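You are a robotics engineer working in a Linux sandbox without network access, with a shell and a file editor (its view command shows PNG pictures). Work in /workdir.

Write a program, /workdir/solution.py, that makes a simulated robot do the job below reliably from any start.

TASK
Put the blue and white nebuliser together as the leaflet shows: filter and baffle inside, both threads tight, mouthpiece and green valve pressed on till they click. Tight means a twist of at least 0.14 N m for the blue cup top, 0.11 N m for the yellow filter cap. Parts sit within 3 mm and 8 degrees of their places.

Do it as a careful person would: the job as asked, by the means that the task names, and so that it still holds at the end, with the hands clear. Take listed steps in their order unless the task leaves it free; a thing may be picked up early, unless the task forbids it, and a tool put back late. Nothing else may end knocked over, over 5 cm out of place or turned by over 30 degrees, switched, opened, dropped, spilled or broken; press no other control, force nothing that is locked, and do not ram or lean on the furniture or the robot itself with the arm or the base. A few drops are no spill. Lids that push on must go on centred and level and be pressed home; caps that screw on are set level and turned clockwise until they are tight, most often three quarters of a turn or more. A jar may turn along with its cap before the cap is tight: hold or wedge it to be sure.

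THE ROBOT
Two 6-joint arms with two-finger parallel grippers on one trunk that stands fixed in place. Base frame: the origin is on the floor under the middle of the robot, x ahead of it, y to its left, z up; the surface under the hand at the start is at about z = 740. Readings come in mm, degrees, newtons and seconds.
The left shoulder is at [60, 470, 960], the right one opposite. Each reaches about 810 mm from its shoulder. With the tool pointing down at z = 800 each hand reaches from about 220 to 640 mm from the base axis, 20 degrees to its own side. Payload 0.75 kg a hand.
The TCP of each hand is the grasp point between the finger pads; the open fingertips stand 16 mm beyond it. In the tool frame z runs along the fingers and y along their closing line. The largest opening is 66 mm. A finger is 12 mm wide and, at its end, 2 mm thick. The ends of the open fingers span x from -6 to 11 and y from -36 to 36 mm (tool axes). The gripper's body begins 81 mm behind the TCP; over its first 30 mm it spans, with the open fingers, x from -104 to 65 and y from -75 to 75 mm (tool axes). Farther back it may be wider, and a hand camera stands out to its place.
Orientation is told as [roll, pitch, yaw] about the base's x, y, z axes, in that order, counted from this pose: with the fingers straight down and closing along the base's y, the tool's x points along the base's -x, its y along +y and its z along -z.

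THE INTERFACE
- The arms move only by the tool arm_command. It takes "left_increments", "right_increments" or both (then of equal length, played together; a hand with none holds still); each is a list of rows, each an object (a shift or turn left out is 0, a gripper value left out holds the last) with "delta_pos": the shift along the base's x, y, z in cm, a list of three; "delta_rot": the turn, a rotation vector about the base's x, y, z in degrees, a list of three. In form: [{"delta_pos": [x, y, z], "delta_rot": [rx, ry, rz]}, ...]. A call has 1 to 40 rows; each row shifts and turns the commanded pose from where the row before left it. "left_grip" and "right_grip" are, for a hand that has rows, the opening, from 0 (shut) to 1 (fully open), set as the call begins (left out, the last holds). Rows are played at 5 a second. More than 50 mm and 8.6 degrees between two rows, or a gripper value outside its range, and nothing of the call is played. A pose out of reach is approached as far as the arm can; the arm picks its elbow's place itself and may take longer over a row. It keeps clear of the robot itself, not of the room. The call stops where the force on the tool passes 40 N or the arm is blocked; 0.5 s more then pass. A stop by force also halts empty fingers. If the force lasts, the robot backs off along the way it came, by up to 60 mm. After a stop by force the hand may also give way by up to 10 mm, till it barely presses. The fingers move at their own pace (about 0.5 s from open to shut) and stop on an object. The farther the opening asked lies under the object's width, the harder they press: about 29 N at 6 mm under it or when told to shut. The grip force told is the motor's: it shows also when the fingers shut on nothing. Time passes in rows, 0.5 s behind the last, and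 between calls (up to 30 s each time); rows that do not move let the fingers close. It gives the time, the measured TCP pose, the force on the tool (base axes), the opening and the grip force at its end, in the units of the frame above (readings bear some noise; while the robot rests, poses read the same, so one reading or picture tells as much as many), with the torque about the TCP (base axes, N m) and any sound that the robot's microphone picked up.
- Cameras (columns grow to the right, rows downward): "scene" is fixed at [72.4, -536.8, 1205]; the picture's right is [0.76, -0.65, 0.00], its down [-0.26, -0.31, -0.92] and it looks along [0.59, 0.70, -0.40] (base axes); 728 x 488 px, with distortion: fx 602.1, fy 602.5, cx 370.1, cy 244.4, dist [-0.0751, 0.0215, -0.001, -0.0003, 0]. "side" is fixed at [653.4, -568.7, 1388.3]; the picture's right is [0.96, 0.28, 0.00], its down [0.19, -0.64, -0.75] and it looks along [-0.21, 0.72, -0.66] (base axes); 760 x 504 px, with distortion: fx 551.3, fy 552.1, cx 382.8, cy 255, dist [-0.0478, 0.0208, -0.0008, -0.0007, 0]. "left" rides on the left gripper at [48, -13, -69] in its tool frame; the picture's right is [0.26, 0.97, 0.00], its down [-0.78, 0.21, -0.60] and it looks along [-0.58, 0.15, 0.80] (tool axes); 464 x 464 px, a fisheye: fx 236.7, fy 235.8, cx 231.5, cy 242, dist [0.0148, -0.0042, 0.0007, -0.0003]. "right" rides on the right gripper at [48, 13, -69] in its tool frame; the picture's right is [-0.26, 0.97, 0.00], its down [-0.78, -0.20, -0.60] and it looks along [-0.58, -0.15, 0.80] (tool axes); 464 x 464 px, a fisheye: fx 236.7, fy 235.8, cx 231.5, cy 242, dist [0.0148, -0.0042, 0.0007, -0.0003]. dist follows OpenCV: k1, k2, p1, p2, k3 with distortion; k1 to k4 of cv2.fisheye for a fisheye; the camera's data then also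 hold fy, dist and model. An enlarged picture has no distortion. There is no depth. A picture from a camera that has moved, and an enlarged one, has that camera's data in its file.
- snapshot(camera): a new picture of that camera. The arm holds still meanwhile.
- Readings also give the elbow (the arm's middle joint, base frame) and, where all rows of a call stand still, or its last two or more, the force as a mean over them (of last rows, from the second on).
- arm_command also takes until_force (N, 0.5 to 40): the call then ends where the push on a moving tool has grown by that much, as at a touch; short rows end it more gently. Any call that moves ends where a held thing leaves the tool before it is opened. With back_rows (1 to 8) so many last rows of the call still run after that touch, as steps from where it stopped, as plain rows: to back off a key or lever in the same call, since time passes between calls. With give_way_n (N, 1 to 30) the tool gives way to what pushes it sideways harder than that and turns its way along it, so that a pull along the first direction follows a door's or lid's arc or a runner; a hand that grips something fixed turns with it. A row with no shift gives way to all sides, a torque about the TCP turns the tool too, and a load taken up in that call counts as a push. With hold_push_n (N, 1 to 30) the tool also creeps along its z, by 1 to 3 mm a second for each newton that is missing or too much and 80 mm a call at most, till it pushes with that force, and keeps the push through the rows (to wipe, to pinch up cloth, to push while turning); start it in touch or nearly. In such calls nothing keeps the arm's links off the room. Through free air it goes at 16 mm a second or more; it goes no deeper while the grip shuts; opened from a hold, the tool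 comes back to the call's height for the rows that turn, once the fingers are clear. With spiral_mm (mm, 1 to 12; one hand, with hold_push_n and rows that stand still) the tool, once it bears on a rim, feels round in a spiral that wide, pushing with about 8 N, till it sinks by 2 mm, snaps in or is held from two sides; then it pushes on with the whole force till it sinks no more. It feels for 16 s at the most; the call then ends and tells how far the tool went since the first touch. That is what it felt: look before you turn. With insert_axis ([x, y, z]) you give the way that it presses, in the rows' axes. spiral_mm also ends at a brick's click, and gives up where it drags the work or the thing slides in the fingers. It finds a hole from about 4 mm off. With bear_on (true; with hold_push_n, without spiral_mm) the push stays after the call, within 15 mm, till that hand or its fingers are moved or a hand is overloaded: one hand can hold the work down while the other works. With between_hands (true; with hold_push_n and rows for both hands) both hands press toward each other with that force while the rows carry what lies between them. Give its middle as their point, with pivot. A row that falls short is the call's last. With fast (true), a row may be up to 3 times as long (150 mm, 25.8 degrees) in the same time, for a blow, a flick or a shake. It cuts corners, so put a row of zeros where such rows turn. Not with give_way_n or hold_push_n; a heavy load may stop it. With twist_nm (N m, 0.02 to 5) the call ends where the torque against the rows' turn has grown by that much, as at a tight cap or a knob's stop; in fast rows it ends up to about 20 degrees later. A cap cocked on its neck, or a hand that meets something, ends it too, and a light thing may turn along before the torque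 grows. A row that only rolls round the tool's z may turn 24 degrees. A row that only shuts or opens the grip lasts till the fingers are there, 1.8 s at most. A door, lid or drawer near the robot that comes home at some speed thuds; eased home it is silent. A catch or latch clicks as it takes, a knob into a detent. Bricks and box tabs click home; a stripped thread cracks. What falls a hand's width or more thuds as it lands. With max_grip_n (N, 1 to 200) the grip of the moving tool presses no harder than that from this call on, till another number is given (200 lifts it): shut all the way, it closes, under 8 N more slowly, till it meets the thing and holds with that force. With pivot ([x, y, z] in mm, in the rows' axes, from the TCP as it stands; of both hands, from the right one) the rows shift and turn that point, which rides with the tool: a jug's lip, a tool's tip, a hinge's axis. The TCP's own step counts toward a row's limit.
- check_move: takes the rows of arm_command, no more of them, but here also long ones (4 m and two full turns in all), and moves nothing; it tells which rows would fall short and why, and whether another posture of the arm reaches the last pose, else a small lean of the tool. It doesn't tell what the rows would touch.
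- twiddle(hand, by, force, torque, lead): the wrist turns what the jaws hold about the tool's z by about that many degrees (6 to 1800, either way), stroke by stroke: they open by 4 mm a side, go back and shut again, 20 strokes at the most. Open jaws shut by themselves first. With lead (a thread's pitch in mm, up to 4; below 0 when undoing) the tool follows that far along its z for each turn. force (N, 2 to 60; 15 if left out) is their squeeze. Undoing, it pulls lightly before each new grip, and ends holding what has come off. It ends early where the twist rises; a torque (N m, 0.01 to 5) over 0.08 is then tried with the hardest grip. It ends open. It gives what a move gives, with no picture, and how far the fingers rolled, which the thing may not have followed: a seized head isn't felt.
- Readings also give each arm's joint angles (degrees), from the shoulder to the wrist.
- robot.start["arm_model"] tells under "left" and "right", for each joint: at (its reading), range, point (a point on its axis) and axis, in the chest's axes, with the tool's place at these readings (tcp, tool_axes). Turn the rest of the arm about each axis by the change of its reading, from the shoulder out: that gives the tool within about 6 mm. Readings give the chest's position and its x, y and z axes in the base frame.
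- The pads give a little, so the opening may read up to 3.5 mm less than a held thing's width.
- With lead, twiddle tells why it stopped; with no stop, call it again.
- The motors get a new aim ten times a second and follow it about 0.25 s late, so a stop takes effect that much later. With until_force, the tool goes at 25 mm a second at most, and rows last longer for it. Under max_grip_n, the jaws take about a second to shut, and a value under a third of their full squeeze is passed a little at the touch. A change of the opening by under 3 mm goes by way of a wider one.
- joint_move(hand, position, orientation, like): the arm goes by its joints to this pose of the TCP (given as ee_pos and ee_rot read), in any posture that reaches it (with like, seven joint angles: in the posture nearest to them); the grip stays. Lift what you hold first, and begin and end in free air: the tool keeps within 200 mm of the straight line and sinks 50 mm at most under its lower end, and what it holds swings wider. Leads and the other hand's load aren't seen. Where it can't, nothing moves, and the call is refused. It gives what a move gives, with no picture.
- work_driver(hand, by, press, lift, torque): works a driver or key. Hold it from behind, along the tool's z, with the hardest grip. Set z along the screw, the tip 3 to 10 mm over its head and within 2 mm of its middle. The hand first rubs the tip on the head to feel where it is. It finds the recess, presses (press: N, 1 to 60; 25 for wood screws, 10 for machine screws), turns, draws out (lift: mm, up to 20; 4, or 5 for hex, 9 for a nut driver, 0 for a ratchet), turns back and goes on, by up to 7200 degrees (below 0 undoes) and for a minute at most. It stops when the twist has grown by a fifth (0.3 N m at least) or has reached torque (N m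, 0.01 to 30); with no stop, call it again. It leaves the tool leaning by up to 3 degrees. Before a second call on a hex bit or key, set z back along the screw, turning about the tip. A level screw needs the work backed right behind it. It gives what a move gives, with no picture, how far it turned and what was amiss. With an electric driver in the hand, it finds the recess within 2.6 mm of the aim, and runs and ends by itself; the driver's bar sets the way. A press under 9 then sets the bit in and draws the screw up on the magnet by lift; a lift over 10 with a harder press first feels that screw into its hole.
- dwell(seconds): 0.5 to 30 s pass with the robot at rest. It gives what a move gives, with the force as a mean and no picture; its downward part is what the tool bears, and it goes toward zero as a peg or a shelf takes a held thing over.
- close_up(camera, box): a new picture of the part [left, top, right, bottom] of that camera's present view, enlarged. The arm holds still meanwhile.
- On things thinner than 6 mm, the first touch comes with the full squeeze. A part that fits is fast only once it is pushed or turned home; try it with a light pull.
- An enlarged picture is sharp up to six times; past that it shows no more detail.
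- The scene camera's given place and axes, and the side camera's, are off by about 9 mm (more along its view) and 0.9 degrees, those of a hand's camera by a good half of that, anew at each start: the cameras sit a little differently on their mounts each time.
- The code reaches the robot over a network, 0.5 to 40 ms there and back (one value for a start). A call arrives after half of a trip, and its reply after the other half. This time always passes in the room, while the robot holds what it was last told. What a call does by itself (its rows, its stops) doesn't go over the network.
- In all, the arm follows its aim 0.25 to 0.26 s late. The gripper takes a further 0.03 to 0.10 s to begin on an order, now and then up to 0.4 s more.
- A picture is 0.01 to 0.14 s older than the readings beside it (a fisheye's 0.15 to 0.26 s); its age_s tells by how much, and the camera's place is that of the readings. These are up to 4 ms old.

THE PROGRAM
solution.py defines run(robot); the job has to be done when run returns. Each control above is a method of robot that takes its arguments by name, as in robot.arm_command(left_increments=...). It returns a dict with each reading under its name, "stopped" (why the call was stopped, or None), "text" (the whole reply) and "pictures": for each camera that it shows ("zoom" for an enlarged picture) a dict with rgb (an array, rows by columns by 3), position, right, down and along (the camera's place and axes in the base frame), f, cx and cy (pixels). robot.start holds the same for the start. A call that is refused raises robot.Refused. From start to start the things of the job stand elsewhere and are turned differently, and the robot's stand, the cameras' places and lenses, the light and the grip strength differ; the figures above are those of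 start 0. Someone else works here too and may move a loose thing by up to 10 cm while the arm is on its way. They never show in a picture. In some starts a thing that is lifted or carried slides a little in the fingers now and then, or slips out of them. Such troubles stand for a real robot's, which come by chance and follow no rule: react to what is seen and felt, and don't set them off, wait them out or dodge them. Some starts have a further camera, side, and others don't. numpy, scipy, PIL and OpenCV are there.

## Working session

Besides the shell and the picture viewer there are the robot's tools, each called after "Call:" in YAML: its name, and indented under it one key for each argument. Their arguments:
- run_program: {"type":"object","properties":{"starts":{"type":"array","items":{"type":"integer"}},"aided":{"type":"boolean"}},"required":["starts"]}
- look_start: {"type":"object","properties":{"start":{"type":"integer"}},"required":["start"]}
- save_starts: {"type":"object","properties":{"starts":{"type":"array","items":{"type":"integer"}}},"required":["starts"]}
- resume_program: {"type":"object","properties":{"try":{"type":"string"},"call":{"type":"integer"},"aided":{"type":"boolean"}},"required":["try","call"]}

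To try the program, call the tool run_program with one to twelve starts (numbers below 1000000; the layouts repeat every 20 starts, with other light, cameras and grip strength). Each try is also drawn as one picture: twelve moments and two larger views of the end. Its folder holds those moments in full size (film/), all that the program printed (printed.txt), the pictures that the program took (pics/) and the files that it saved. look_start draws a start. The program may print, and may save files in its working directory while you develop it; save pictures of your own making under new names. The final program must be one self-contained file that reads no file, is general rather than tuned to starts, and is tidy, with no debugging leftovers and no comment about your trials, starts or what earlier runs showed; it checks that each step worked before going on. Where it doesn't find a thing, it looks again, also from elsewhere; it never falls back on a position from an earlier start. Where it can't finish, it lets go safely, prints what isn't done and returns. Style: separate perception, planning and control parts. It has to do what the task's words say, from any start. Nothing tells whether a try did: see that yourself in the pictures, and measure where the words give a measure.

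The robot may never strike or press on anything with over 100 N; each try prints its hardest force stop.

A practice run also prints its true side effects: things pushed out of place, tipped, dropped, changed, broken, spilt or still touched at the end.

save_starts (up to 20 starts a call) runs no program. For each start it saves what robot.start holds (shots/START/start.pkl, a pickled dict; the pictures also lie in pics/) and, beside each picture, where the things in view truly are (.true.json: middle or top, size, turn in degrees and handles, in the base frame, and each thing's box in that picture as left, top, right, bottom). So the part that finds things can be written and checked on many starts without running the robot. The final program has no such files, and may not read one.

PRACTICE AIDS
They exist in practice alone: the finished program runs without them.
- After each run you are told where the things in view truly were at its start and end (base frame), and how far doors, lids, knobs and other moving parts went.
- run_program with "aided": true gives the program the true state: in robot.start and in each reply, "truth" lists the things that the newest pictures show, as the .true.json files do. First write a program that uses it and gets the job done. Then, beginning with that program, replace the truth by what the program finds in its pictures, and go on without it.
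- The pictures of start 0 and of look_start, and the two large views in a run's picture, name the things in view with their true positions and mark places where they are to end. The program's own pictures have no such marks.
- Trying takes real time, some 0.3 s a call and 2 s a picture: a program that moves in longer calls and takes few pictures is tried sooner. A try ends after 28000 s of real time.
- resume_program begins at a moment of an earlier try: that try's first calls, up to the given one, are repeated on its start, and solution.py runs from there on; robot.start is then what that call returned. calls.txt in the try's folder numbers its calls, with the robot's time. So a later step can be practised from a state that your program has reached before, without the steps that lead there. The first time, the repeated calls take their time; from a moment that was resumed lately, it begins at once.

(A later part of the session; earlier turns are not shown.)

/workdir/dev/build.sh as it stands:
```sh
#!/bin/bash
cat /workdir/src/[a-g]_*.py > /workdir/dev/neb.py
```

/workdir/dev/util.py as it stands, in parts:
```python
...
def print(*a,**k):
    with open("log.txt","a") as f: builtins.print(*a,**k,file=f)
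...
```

View /workdir/runs/046_start31202/film.png

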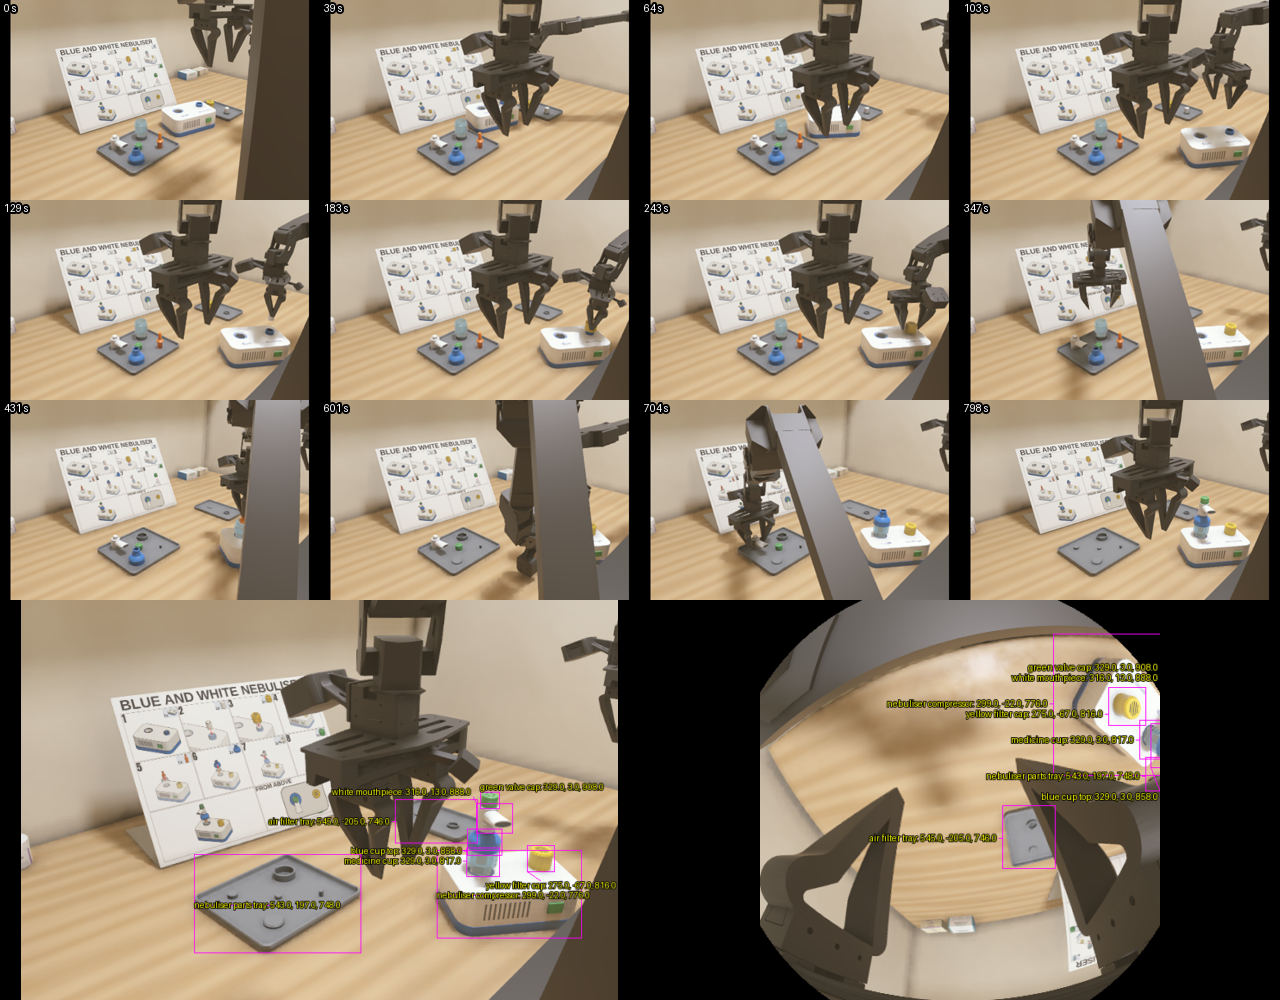

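Call:
run_program:
  starts: [42010,42111,42212,42313,42414,42515,42616,42717,42818,42919]

```text
start 42010: the program ran to its end; ended at 758 s after 438 calls; force stops 0; side effects: none; picture: runs/047_start42010/film.png
truly, at the start (base frame, mm): nebuliser compressor middle [559.0, -32.0, 776.0], turned -95.0 degrees; white air filter middle [505.0, -205.0, 756.0], turned -90.0 degrees; medicine cup middle [585.0, 147.0, 775.0], turned -90.0 degrees; orange baffle middle [503.0, 147.0, 769.0], turned -90.0 degrees; yellow filter cap middle [585.0, -205.0, 757.0], turned -90.0 degrees; blue cup top middle [503.0, 240.0, 764.0], turned -90.0 degrees; white mouthpiece middle [580.0, 240.0, 765.0], turned -90.0 degrees; green valve cap middle [545.0, 195.0, 752.0], turned -90.0 degrees; nebuliser parts tray middle [545.0, 195.0, 748.0], turned -90.0 degrees
truly, at the end (base frame, mm): nebuliser compressor middle [329.0, -24.0, 776.0], turned -90.0 degrees; white air filter middle [337.0, -73.0, 814.0], turned -102.0 degrees; medicine cup middle [337.0, 14.0, 817.0], turned -79.0 degrees; orange baffle middle [337.0, 14.0, 839.0], turned -75.0 degrees; yellow filter cap middle [337.0, -74.0, 816.0], turned -97.0 degrees; blue cup top middle [337.0, 14.0, 858.0], turned 97.0 degrees; white mouthpiece middle [320.0, 14.0, 888.0], turned -90.0 degrees; green valve cap middle [337.0, 14.0, 908.0], turned -81.0 degrees; air filter tray middle [545.0, -205.0, 746.0], turned -90.0 degrees; nebuliser parts tray middle [543.0, 196.0, 748.0], turned -90.0 degrees
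truly, parts that move: baby oil bottle flip lid turns from 0 (shut) to 150 (open) degrees: -0 at the start, -0 to -0 on the way, -0 at the end
The nebuliser is put together.

start 42111: the program ran to its end; ended at 755 s after 441 calls; force stops 0; side effects: none; picture: runs/047_start42111/film.png
truly, at the start (base frame, mm): nebuliser compressor middle [540.0, -35.0, 776.0], turned -82.0 degrees; white air filter middle [505.0, -205.0, 756.0], turned -90.0 degrees; medicine cup middle [585.0, 147.0, 775.0], turned -90.0 degrees; orange baffle middle [503.0, 147.0, 769.0], turned -90.0 degrees; yellow filter cap middle [585.0, -205.0, 757.0], turned -90.0 degrees; blue cup top middle [503.0, 240.0, 764.0], turned -90.0 degrees; white mouthpiece middle [580.0, 240.0, 765.0], turned -90.0 degrees; green valve cap middle [545.0, 195.0, 752.0], turned -90.0 degrees; nebuliser parts tray middle [545.0, 195.0, 748.0], turned -90.0 degrees; air filter tray middle [545.0, -205.0, 746.0], turned -90.0 degrees
truly, at the end (base frame, mm): nebuliser compressor middle [319.0, -30.0, 776.0], turned -82.0 degrees; white air filter middle [333.0, -79.0, 814.0], turned -101.0 degrees; medicine cup middle [322.0, 8.0, 817.0], turned -79.0 degrees; orange baffle middle [323.0, 8.0, 839.0], turned -73.0 degrees; yellow filter cap middle [334.0, -79.0, 816.0], turned -111.0 degrees; blue cup top middle [322.0, 8.0, 858.0], turned 97.0 degrees; white mouthpiece middle [306.0, 6.0, 888.0], turned -82.0 degrees; green valve cap middle [322.0, 8.0, 908.0], turned -82.0 degrees; air filter tray middle [545.0, -205.0, 746.0], turned -90.0 degrees; nebuliser parts tray middle [544.0, 196.0, 748.0], turned -90.0 degrees
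The nebuliser is put together.

start 42212: the program ran to its end; ended at 814 s after 476 calls; force stops 0; side effects: none; picture: runs/047_start42212/film.png
truly, at the start (base frame, mm): nebuliser compressor middle [530.0, -10.0, 776.0], turned -83.0 degrees; white air filter middle [505.0, -205.0, 756.0], turned -90.0 degrees; medicine cup middle [585.0, 147.0, 775.0], turned -90.0 degrees; orange baffle middle [503.0, 147.0, 769.0], turned -90.0 degrees; yellow filter cap middle [585.0, -205.0, 757.0], turned -90.0 degrees; blue cup top middle [503.0, 240.0, 764.0], turned -90.0 degrees; white mouthpiece middle [580.0, 240.0, 765.0], turned -90.0 degrees; green valve cap middle [545.0, 195.0, 752.0], turned -90.0 degrees; air filter tray middle [545.0, -205.0, 746.0], turned -90.0 degrees; nebuliser parts tray middle [545.0, 195.0, 748.0], turned -90.0 degrees
truly, at the end (base frame, mm): nebuliser compressor middle [333.0, -31.0, 776.0], turned -81.0 degrees; white air filter middle [349.0, -79.0, 814.0], turned -102.0 degrees; medicine cup middle [335.0, 8.0, 817.0], turned -78.0 degrees; orange baffle middle [335.0, 8.0, 839.0], turned -74.0 degrees; yellow filter cap middle [348.0, -80.0, 816.0], turned -98.0 degrees; blue cup top middle [335.0, 8.0, 858.0], turned 74.0 degrees; white mouthpiece middle [318.0, 5.0, 888.0], turned -80.0 degrees; green valve cap middle [335.0, 8.0, 908.0], turned -81.0 degrees; nebuliser parts tray middle [544.0, 195.0, 748.0], turned -90.0 degrees; air filter tray middle [545.0, -205.0, 746.0], turned -90.0 degrees
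The nebuliser is put together.

start 42313: the program ran to its end; ended at 739 s after 430 calls; force stops 0; side effects: none; picture: runs/047_start42313/film.png
truly, at the start (base frame, mm): nebuliser compressor middle [547.0, -39.0, 776.0], turned -88.0 degrees; white air filter middle [505.0, -205.0, 756.0], turned -90.0 degrees; medicine cup middle [585.0, 147.0, 775.0], turned -90.0 degrees; orange baffle middle [503.0, 147.0, 769.0], turned -90.0 degrees; yellow filter cap middle [585.0, -205.0, 757.0], turned -90.0 degrees; blue cup top middle [503.0, 240.0, 764.0], turned -90.0 degrees; white mouthpiece middle [580.0, 240.0, 765.0], turned -90.0 degrees; green valve cap middle [545.0, 195.0, 752.0], turned -90.0 degrees; nebuliser parts tray middle [545.0, 195.0, 748.0], turned -90.0 degrees; air filter tray middle [545.0, -205.0, 746.0], turned -90.0 degrees
truly, at the end (base frame, mm): nebuliser compressor middle [325.0, -29.0, 776.0], turned -87.0 degrees; white air filter middle [336.0, -78.0, 814.0], turned -101.0 degrees; medicine cup middle [332.0, 9.0, 817.0], turned -78.0 degrees; orange baffle middle [332.0, 10.0, 839.0], turned -74.0 degrees; yellow filter cap middle [336.0, -78.0, 816.0], turned -110.0 degrees; blue cup top middle [332.0, 9.0, 858.0], turned 98.0 degrees; white mouthpiece middle [315.0, 8.0, 888.0], turned -88.0 degrees; green valve cap middle [332.0, 9.0, 908.0], turned -81.0 degrees; air filter tray middle [545.0, -205.0, 746.0], turned -90.0 degrees; nebuliser parts tray middle [543.0, 196.0, 748.0], turned -90.0 degrees
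The nebuliser is put together.

start 42414: the program ran to its end; ended at 768 s after 446 calls; force stops 0; side effects: none; picture: runs/047_start42414/film.png
truly, at the start (base frame, mm): nebuliser compressor middle [539.0, -17.0, 776.0], turned -92.0 degrees; white air filter middle [505.0, -205.0, 756.0], turned -90.0 degrees; medicine cup middle [580.0, 140.0, 775.0], turned -95.0 degrees; orange baffle middle [498.0, 147.0, 769.0], turned -95.0 degrees; yellow filter cap middle [585.0, -205.0, 757.0], turned -90.0 degrees; blue cup top middle [507.0, 240.0, 764.0], turned -95.0 degrees; white mouthpiece middle [584.0, 233.0, 765.0], turned -95.0 degrees; green valve cap middle [545.0, 191.0, 752.0], turned -95.0 degrees; air filter tray middle [545.0, -205.0, 746.0], turned -90.0 degrees; nebuliser parts tray middle [545.0, 191.0, 748.0], turned -95.0 degrees
truly, at the end (base frame, mm): nebuliser compressor middle [320.0, -37.0, 776.0], turned -91.0 degrees; white air filter middle [327.0, -87.0, 814.0], turned -102.0 degrees; medicine cup middle [329.0, 1.0, 817.0], turned -84.0 degrees; orange baffle middle [330.0, 1.0, 839.0], turned -79.0 degrees; yellow filter cap middle [327.0, -87.0, 816.0], turned -98.0 degrees; blue cup top middle [329.0, 1.0, 858.0], turned 86.0 degrees; white mouthpiece middle [312.0, 1.0, 888.0], turned -91.0 degrees; green valve cap middle [329.0, 1.0, 908.0], turned -94.0 degrees; nebuliser parts tray middle [541.0, 193.0, 748.0], turned -96.0 degrees; air filter tray middle [545.0, -205.0, 746.0], turned -90.0 degrees
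The nebuliser is put together.

start 42515: the program ran to its end; ended at 771 s after 454 calls; force stops 0; side effects: none; picture: runs/047_start42515/film.png
truly, at the start (base frame, mm): nebuliser compressor middle [516.0, -6.0, 776.0], turned -91.0 degrees; white air filter middle [505.0, -205.0, 756.0], turned -90.0 degrees; medicine cup middle [591.0, 149.0, 775.0], turned -92.0 degrees; orange baffle middle [509.0, 152.0, 769.0], turned -92.0 degrees; yellow filter cap middle [585.0, -205.0, 757.0], turned -90.0 degrees; blue cup top middle [512.0, 245.0, 764.0], turned -92.0 degrees; white mouthpiece middle [589.0, 242.0, 765.0], turned -92.0 degrees; green valve cap middle [552.0, 199.0, 752.0], turned -92.0 degrees; nebuliser parts tray middle [552.0, 199.0, 748.0], turned -92.0 degrees; air filter tray middle [545.0, -205.0, 746.0], turned -90.0 degrees
truly, at the end (base frame, mm): nebuliser compressor middle [323.0, -23.0, 776.0], turned -91.0 degrees; white air filter middle [330.0, -73.0, 814.0], turned -100.0 degrees; medicine cup middle [331.0, 15.0, 817.0], turned -80.0 degrees; orange baffle middle [332.0, 15.0, 839.0], turned -75.0 degrees; yellow filter cap middle [330.0, -73.0, 816.0], turned -100.0 degrees; blue cup top middle [331.0, 15.0, 858.0], turned 79.0 degrees; white mouthpiece middle [314.0, 15.0, 888.0], turned -92.0 degrees; green valve cap middle [331.0, 15.0, 908.0], turned -85.0 degrees; air filter tray middle [545.0, -205.0, 746.0], turned -90.0 degrees; nebuliser parts tray middle [550.0, 200.0, 748.0], turned -92.0 degrees
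truly, parts that move: baby oil bottle flip lid turns from 0 (shut) to 150 (open) degrees: -0 at the start, -0 to -0 on the way, -0 at the end
The nebuliser is put together.

start 42616: the program ran to its end; ended at 828 s after 472 calls; force stops 0; side effects: none; picture: runs/047_start42616/film.png
truly, at the start (base frame, mm): nebuliser compressor middle [519.0, -3.0, 776.0], turned -92.0 degrees; white air filter middle [505.0, -205.0, 756.0], turned -90.0 degrees; medicine cup middle [585.0, 147.0, 775.0], turned -90.0 degrees; orange baffle middle [503.0, 147.0, 769.0], turned -90.0 degrees; yellow filter cap middle [585.0, -205.0, 757.0], turned -90.0 degrees; blue cup top middle [503.0, 240.0, 764.0], turned -90.0 degrees; white mouthpiece middle [580.0, 240.0, 765.0], turned -90.0 degrees; green valve cap middle [545.0, 195.0, 752.0], turned -90.0 degrees; nebuliser parts tray middle [545.0, 195.0, 748.0], turned -90.0 degrees; air filter tray middle [545.0, -205.0, 746.0], turned -90.0 degrees
truly, at the end (base frame, mm): nebuliser compressor middle [317.0, -35.0, 776.0], turned -90.0 degrees; medicine cup middle [326.0, 3.0, 817.0], turned -79.0 degrees; orange baffle middle [326.0, 3.0, 839.0], turned -77.0 degrees; yellow filter cap middle [325.0, -85.0, 816.0], turned -144.0 degrees; blue cup top middle [326.0, 3.0, 858.0], turned 96.0 degrees; white mouthpiece middle [309.0, 3.0, 888.0], turned -90.0 degrees; green valve cap middle [326.0, 3.0, 908.0], turned -82.0 degrees; nebuliser parts tray middle [545.0, 195.0, 748.0], turned -90.0 degrees; air filter tray middle [545.0, -205.0, 746.0], turned -90.0 degrees
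The nebuliser is put together.

start 42717: the program ran to its end; ended at 763 s after 444 calls; force stops 0; side effects: none; picture: runs/047_start42717/film.png
truly, at the start (base frame, mm): nebuliser compressor middle [520.0, -34.0, 776.0], turned -97.0 degrees; white air filter middle [505.0, -205.0, 756.0], turned -90.0 degrees; medicine cup middle [585.0, 147.0, 775.0], turned -90.0 degrees; orange baffle middle [503.0, 147.0, 769.0], turned -90.0 degrees; yellow filter cap middle [585.0, -205.0, 757.0], turned -90.0 degrees; blue cup top middle [503.0, 240.0, 764.0], turned -90.0 degrees; white mouthpiece middle [580.0, 240.0, 765.0], turned -90.0 degrees; green valve cap middle [545.0, 195.0, 752.0], turned -90.0 degrees; nebuliser parts tray middle [545.0, 195.0, 748.0], turned -90.0 degrees; air filter tray middle [545.0, -205.0, 746.0], turned -90.0 degrees
truly, at the end (base frame, mm): nebuliser compressor middle [331.0, -27.0, 776.0], turned -94.0 degrees; white air filter middle [336.0, -76.0, 814.0], turned -101.0 degrees; medicine cup middle [342.0, 11.0, 817.0], turned -77.0 degrees; orange baffle middle [342.0, 11.0, 839.0], turned -76.0 degrees; yellow filter cap middle [336.0, -77.0, 816.0], turned -111.0 degrees; blue cup top middle [342.0, 11.0, 858.0], turned 86.0 degrees; white mouthpiece middle [325.0, 12.0, 888.0], turned -95.0 degrees; green valve cap middle [342.0, 11.0, 908.0], turned -84.0 degrees; nebuliser parts tray middle [543.0, 196.0, 748.0], turned -90.0 degrees; air filter tray middle [545.0, -205.0, 746.0], turned -90.0 degrees
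The nebuliser is put together.

start 42818: the program ran to its end; ended at 810 s after 471 calls; force stops 0; side effects: none; picture: runs/047_start42818/film.png
truly, at the start (base frame, mm): nebuliser compressor middle [522.0, -16.0, 776.0], turned -82.0 degrees; white air filter middle [493.0, -210.0, 756.0], turned -85.0 degrees; medicine cup middle [591.0, 149.0, 775.0], turned -94.0 degrees; orange baffle middle [509.0, 154.0, 769.0], turned -94.0 degrees; yellow filter cap middle [573.0, -203.0, 757.0], turned -85.0 degrees; blue cup top middle [515.0, 247.0, 764.0], turned -94.0 degrees; white mouthpiece middle [592.0, 242.0, 765.0], turned -94.0 degrees; green valve cap middle [554.0, 199.0, 752.0], turned -94.0 degrees; air filter tray middle [533.0, -206.0, 746.0], turned -85.0 degrees; nebuliser parts tray middle [554.0, 199.0, 748.0], turned -94.0 degrees
truly, at the end (base frame, mm): nebuliser compressor middle [319.0, -31.0, 776.0], turned -80.0 degrees; white air filter middle [336.0, -79.0, 814.0], turned -98.0 degrees; medicine cup middle [321.0, 8.0, 817.0], turned -89.0 degrees; orange baffle middle [321.0, 9.0, 839.0], turned -78.0 degrees; yellow filter cap middle [336.0, -79.0, 816.0], turned -103.0 degrees; blue cup top middle [321.0, 8.0, 858.0], turned 85.0 degrees; white mouthpiece middle [304.0, 6.0, 888.0], turned -81.0 degrees; green valve cap middle [321.0, 8.0, 908.0], turned -88.0 degrees; air filter tray middle [533.0, -206.0, 746.0], turned -85.0 degrees; nebuliser parts tray middle [553.0, 200.0, 748.0], turned -94.0 degrees
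The nebuliser is put together.

start 42919: the program ran to its end; ended at 772 s after 448 calls; force stops 0; side effects: none; picture: runs/047_start42919/film.png
truly, at the start (base frame, mm): nebuliser compressor middle [550.0, -20.0, 776.0], turned -95.0 degrees; white air filter middle [505.0, -205.0, 756.0], turned -90.0 degrees; medicine cup middle [585.0, 147.0, 775.0], turned -90.0 degrees; orange baffle middle [503.0, 147.0, 769.0], turned -90.0 degrees; yellow filter cap middle [585.0, -205.0, 757.0], turned -90.0 degrees; blue cup top middle [503.0, 240.0, 764.0], turned -90.0 degrees; white mouthpiece middle [580.0, 240.0, 765.0], turned -90.0 degrees; green valve cap middle [545.0, 195.0, 752.0], turned -90.0 degrees; air filter tray middle [545.0, -205.0, 746.0], turned -90.0 degrees; nebuliser parts tray middle [545.0, 195.0, 748.0], turned -90.0 degrees
truly, at the end (base frame, mm): nebuliser compressor middle [323.0, -36.0, 776.0], turned -93.0 degrees; white air filter middle [328.0, -86.0, 814.0], turned -103.0 degrees; medicine cup middle [333.0, 2.0, 817.0], turned -79.0 degrees; orange baffle middle [333.0, 2.0, 839.0], turned -72.0 degrees; yellow filter cap middle [328.0, -86.0, 816.0], turned -98.0 degrees; blue cup top middle [333.0, 2.0, 858.0], turned 97.0 degrees; white mouthpiece middle [316.0, 4.0, 888.0], turned -94.0 degrees; green valve cap middle [333.0, 2.0, 908.0], turned -81.0 degrees; nebuliser parts tray middle [544.0, 195.0, 748.0], turned -90.0 degrees; air filter tray middle [544.0, -205.0, 746.0], turned -90.0 degrees
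The nebuliser is put together.
```

```bash
cd /workdir; ls runs/047_start42616/pics | head -80 | tr '\n' ' '; echo; sed -n 1,200p runs/047_start42616/calls.txt | cut -c1-170
```

```text
000_left.json 000_left.png 000_right.json 000_right.png 000_scene.json 000_scene.png 000_side.json 000_side.png 006_right.json 006_right.png 009_right.json 009_right.png 015_left.json 015_left.png 018_left.json 018_left.png 022_left.json 022_left.png 026_left.json 026_left.png 030_left.json 030_left.png 033_left.json 033_left.png 047_left.json 047_left.png 052_right.json 052_right.png 056_right.json 056_right.png 059_right.json 059_right.png 063_right.json 063_right.png 079_right.json 079_right.png 083_right.json 083_right.png 102_right.json 102_right.png 105_right.json 105_right.png 109_right.json 109_right.png 132_right.json 132_right.png 135_right.json 135_right.png 156_right.json 156_right.png 160_right.json 160_right.png 163_right.json 163_right.png 204_right.json 204_right.png 208_left.json 208_left.png 211_left.json 211_left.png 215_left.json 215_left.png 218_left.json 218_left.png 228_left.json 228_left.png 231_left.json 231_left.png 248_left.json 248_left.png 251_left.json 251_left.png 254_left.json 254_left.png 265_left.json 265_left.png 268_left.json 268_left.png 286_left.json 286_left.png 
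1 0.8 s joint_move
2 3.8 s arm_command
3 4.8 s arm_command
4 5.5 s arm_command
5 5.5 s snapshot
6 6.5 s arm_command
7 7.3 s arm_command
8 7.3 s snapshot
9 8.2 s joint_move
10 10.6 s arm_command
11 11.6 s arm_command
12 12.3 s arm_command
13 12.3 s snapshot
14 13.3 s arm_command
15 14.1 s arm_command
16 14.1 s snapshot
17 18.5 s arm_command
18 19.2 s arm_command
19 19.3 s snapshot
20 27.5 s arm_command
21 28.2 s arm_command
22 28.3 s snapshot
23 32.2 s arm_command
24 32.9 s arm_command
25 33.0 s snapshot
26 34.8 s arm_command
27 35.6 s arm_command
28 35.6 s snapshot
29 37.3 s arm_command
30 39.3 s arm_command
31 44.8 s arm_command
32 49.6 s arm_command
33 50.6 s arm_command
34 51.8 s arm_command
35 53.7 s arm_command
36 55.9 s arm_command
37 56.6 s arm_command
38 56.7 s snapshot
39 60.9 s arm_command
40 64.3 s arm_command
41 65.0 s arm_command
42 65.0 s snapshot
43 69.0 s arm_command
44 69.7 s arm_command
45 69.8 s snapshot
46 73.4 s arm_command
47 74.2 s arm_command
48 74.2 s snapshot
49 76.4 s arm_command
50 77.2 s arm_command
51 77.2 s snapshot
52 78.6 s arm_command
53 80.5 s arm_command
54 82.5 s arm_command
55 84.4 s arm_command
56 86.4 s arm_command
57 88.3 s arm_command
58 90.3 s arm_command
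59 91.3 s arm_command
60 93.2 s arm_command
61 94.8 s arm_command
62 98.0 s arm_command
63 98.8 s arm_command
64 98.8 s snapshot
65 100.7 s arm_command
66 101.4 s arm_command
67 101.5 s snapshot
68 103.7 s arm_command
69 105.6 s arm_command
70 107.6 s arm_command
71 109.5 s arm_command
72 111.5 s arm_command
73 112.5 s arm_command
74 113.4 s arm_command
75 114.3 s arm_command
76 115.3 s arm_command
77 116.3 s arm_command
78 117.6 s arm_command
79 118.4 s arm_command
80 119.3 s arm_command
81 121.5 s arm_command
82 122.2 s arm_command
83 122.3 s snapshot
84 126.2 s arm_command
85 127.0 s arm_command
86 127.0 s snapshot
87 129.0 s arm_command
88 129.7 s arm_command
89 129.8 s snapshot
90 131.5 s arm_command
91 133.4 s arm_command
92 135.4 s arm_command
93 137.3 s arm_command
94 139.3 s arm_command
95 141.2 s arm_command
96 143.2 s arm_command
97 145.2 s arm_command
98 147.1 s arm_command
99 149.1 s arm_command
100 151.0 s arm_command
101 153.0 s arm_command
102 154.9 s arm_command
103 156.4 s arm_command
104 158.4 s arm_command
105 159.5 s arm_command
106 163.1 s arm_command
107 163.9 s arm_command
108 163.9 s snapshot
109 165.6 s arm_command
110 166.4 s arm_command
111 166.4 s snapshot
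112 168.6 s arm_command
113 170.5 s arm_command
114 172.5 s arm_command
115 174.4 s arm_command
116 176.4 s arm_command
117 178.4 s arm_command
118 179.3 s arm_command
119 180.3 s arm_command
120 181.2 s arm_command
121 182.2 s arm_command
122 183.1 s arm_command
123 184.1 s arm_command
124 185.0 s arm_command
125 186.4 s arm_command
126 187.1 s arm_command
127 188.1 s arm_command
128 190.6 s arm_command
129 191.4 s arm_command
130 191.4 s snapshot
131 197.4 s arm_command
132 198.1 s arm_command
133 198.2 s snapshot
134 200.0 s arm_command
135 200.8 s arm_command
136 200.8 s snapshot
137 202.7 s arm_command
138 204.7 s arm_command
139 206.6 s arm_command
140 208.6 s arm_command
141 209.3 s arm_command
142 210.2 s arm_command
143 218.9 s arm_command
144 227.5 s arm_command
145 236.0 s arm_command
146 236.9 s arm_command
147 243.9 s arm_command
148 245.4 s arm_command
149 254.0 s arm_command
150 262.6 s arm_command
151 271.1 s arm_command
152 272.0 s arm_command
153 278.6 s arm_command
154 279.6 s arm_command
155 288.2 s arm_command
156 296.8 s arm_command
157 305.3 s arm_command
158 306.2 s arm_command
159 312.8 s arm_command
160 313.8 s arm_command
161 323.0 s arm_command
162 324.2 s arm_command
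163 325.3 s arm_command
164 326.1 s arm_command
165 327.0 s arm_command
166 329.6 s arm_command
167 330.4 s joint_move
168 331.1 s arm_command
169 331.1 s snapshot
170 335.4 s arm_command
171 339.5 s arm_command
172 340.2 s arm_command
173 340.2 s snapshot
174 345.0 s arm_command
175 345.7 s arm_command
176 345.8 s snapshot
177 353.2 s arm_command
178 354.0 s arm_command
179 354.0 s snapshot
180 356.5 s arm_command
181 357.3 s arm_command
182 357.3 s snapshot
183 359.7 s arm_command
184 361.6 s arm_command
185 363.6 s arm_command
186 365.1 s arm_command
187 367.0 s arm_command
188 368.6 s arm_command
189 372.6 s arm_command
190 373.3 s arm_command
191 373.4 s snapshot
192 375.6 s arm_command
193 376.3 s arm_command
194 376.4 s snapshot
195 378.9 s arm_command
196 380.9 s arm_command
197 382.8 s arm_command
198 383.8 s arm_command
199 384.7 s arm_command
200 385.7 s arm_command
```

View /workdir/runs/047_start42616/film.png

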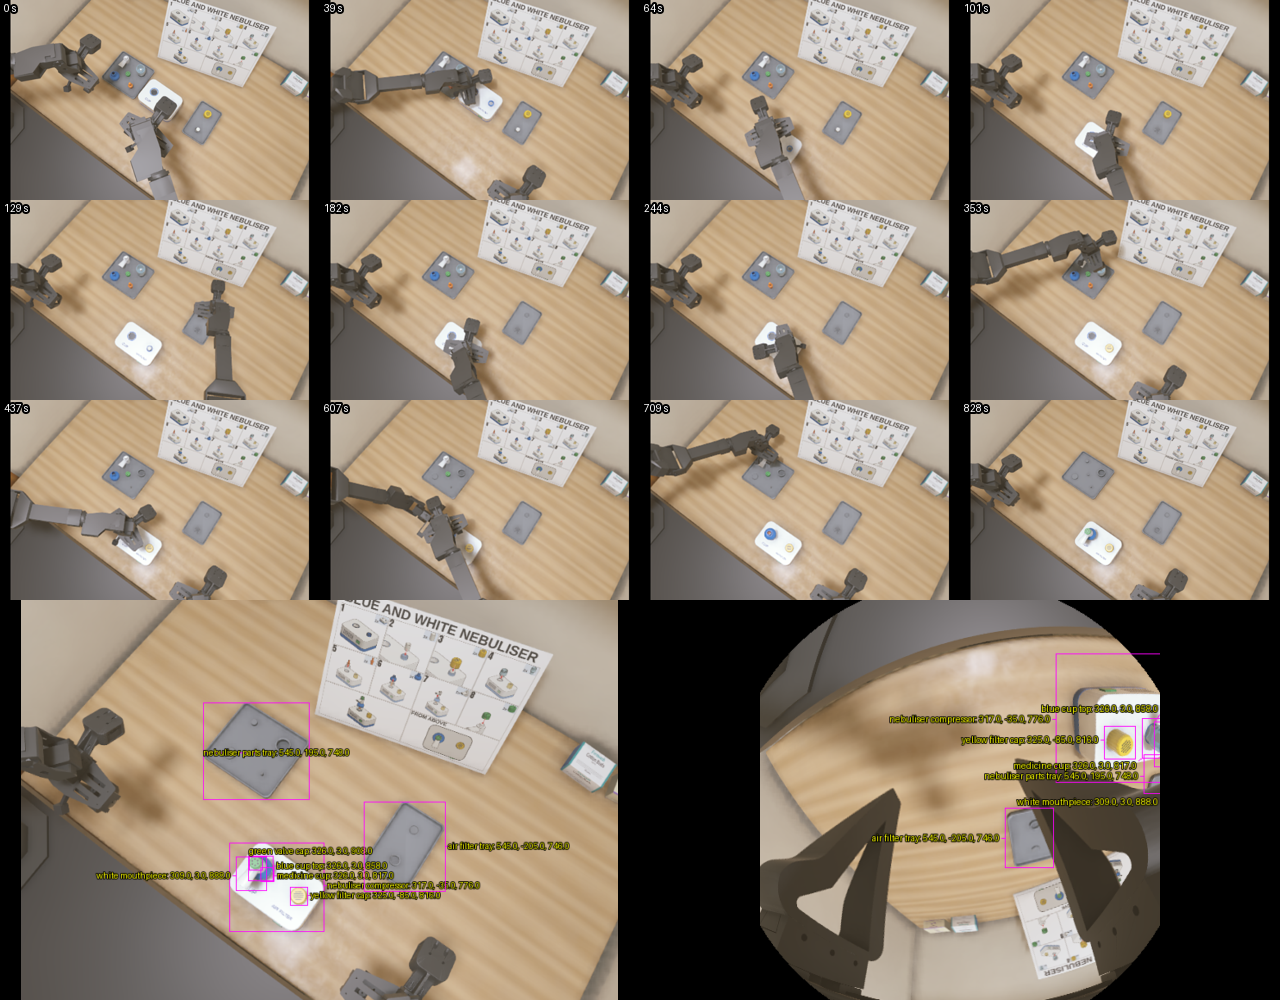

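```bash
cd /workdir; python - <<'E'
from PIL import Image
d='runs/047_start42616/pics/'
names=['102_right','132_right','135_right','156_right','160_right','204_right']
ims=[Image.open(d+n+'.png').convert('RGB') for n in names]
W=Image.new('RGB',(464*3,464*2))
for i,im in enumerate(ims): W.paste(im,(464*(i%3),464*(i//3)))
W.save('dev/check_42616.png')
E
```

```text
(no output)
```

View /workdir/dev/check_42616.png

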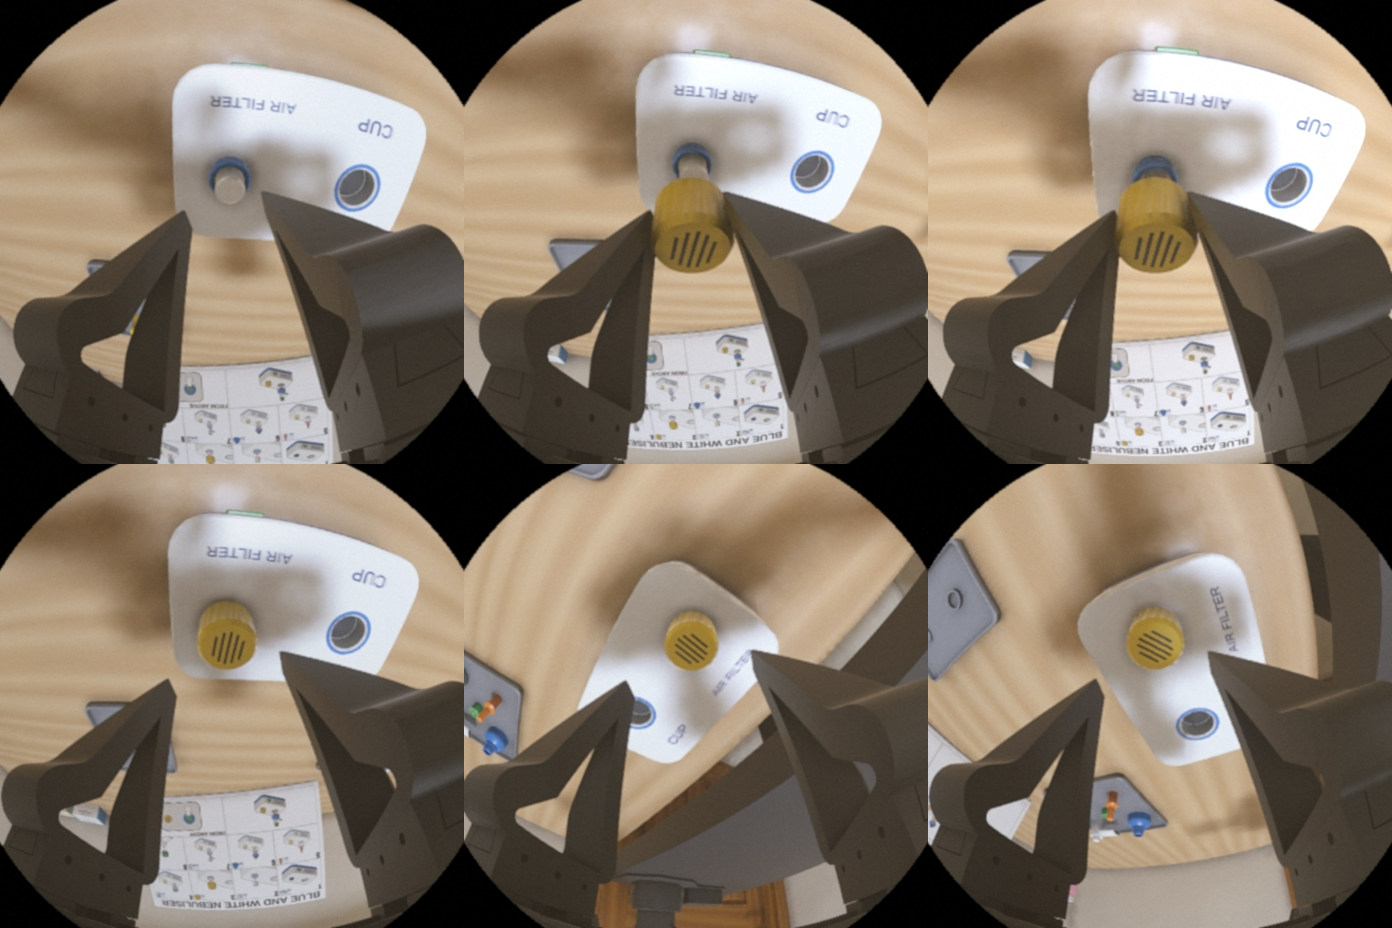

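```bash
cd /workdir; python - <<'E'
import ast,re,collections
src=open('solution.py').read(); t=ast.parse(src)
words=collections.Counter(re.findall(r'[A-Za-z_]\w*',src))
defs=set()
for n in ast.walk(t):
    if isinstance(n,(ast.FunctionDef,ast.ClassDef)): defs.add(n.name)
    elif isinstance(n,ast.Name) and isinstance(n.ctx,ast.Store): defs.add(n.id)
    elif isinstance(n,ast.Attribute) and isinstance(n.ctx,ast.Store): defs.add(n.attr)
    elif isinstance(n,ast.alias): defs.add(n.asname or n.name)
print('named only once:',sorted(d for d in defs if words[d]<2))
print('longest line',max(map(len,src.splitlines())))
print('imports',[ast.unparse(n) for n in t.body if isinstance(n,(ast.Import,ast.ImportFrom))])
E
grep -nE "open\(|truth|pickle|imwrite|/workdir|print\(" solution.py; for d in runs/046_* runs/047_*; do cmp -s $d/solution.py solution.py || echo differs $d; done; cat runs/046_*/printed.txt runs/047_*/printed.txt | sort | uniq -c
```

```text
named only once: ['HALF_DEPTH', 'per_degree']
longest line 119
imports ['from contextlib import contextmanager, suppress', 'from functools import partial', 'from itertools import product', 'from typing import NamedTuple', 'import cv2', 'import numpy as np', 'from scipy.spatial import ConvexHull', 'from scipy.spatial.transform import Rotation']
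1235:                print('Not done:', '; '.join(title for title, _ in steps[done:]))
1237:        print('The nebuliser is put together.')
1245:                print(f'Could not {title}: {trouble}.')
     20 The nebuliser is put together.
```

```bash
cd /workdir; sed -i '/^HALF_DEPTH = /d' src/b_shapes.py; sed -i '/self.per_degree = /d' src/c_vision.py; sh dev/build.sh; diff solution.py dev/neb.py; cp dev/neb.py solution.py; python -c "import ast;ast.parse(open('solution.py').read())"; mkdir -p old/src_048 && cp src/*.py old/src_048/
```

```text
306d305
< HALF_DEPTH = 57.5
353d351
<         self.per_degree = np.radians(picture['f'])
```

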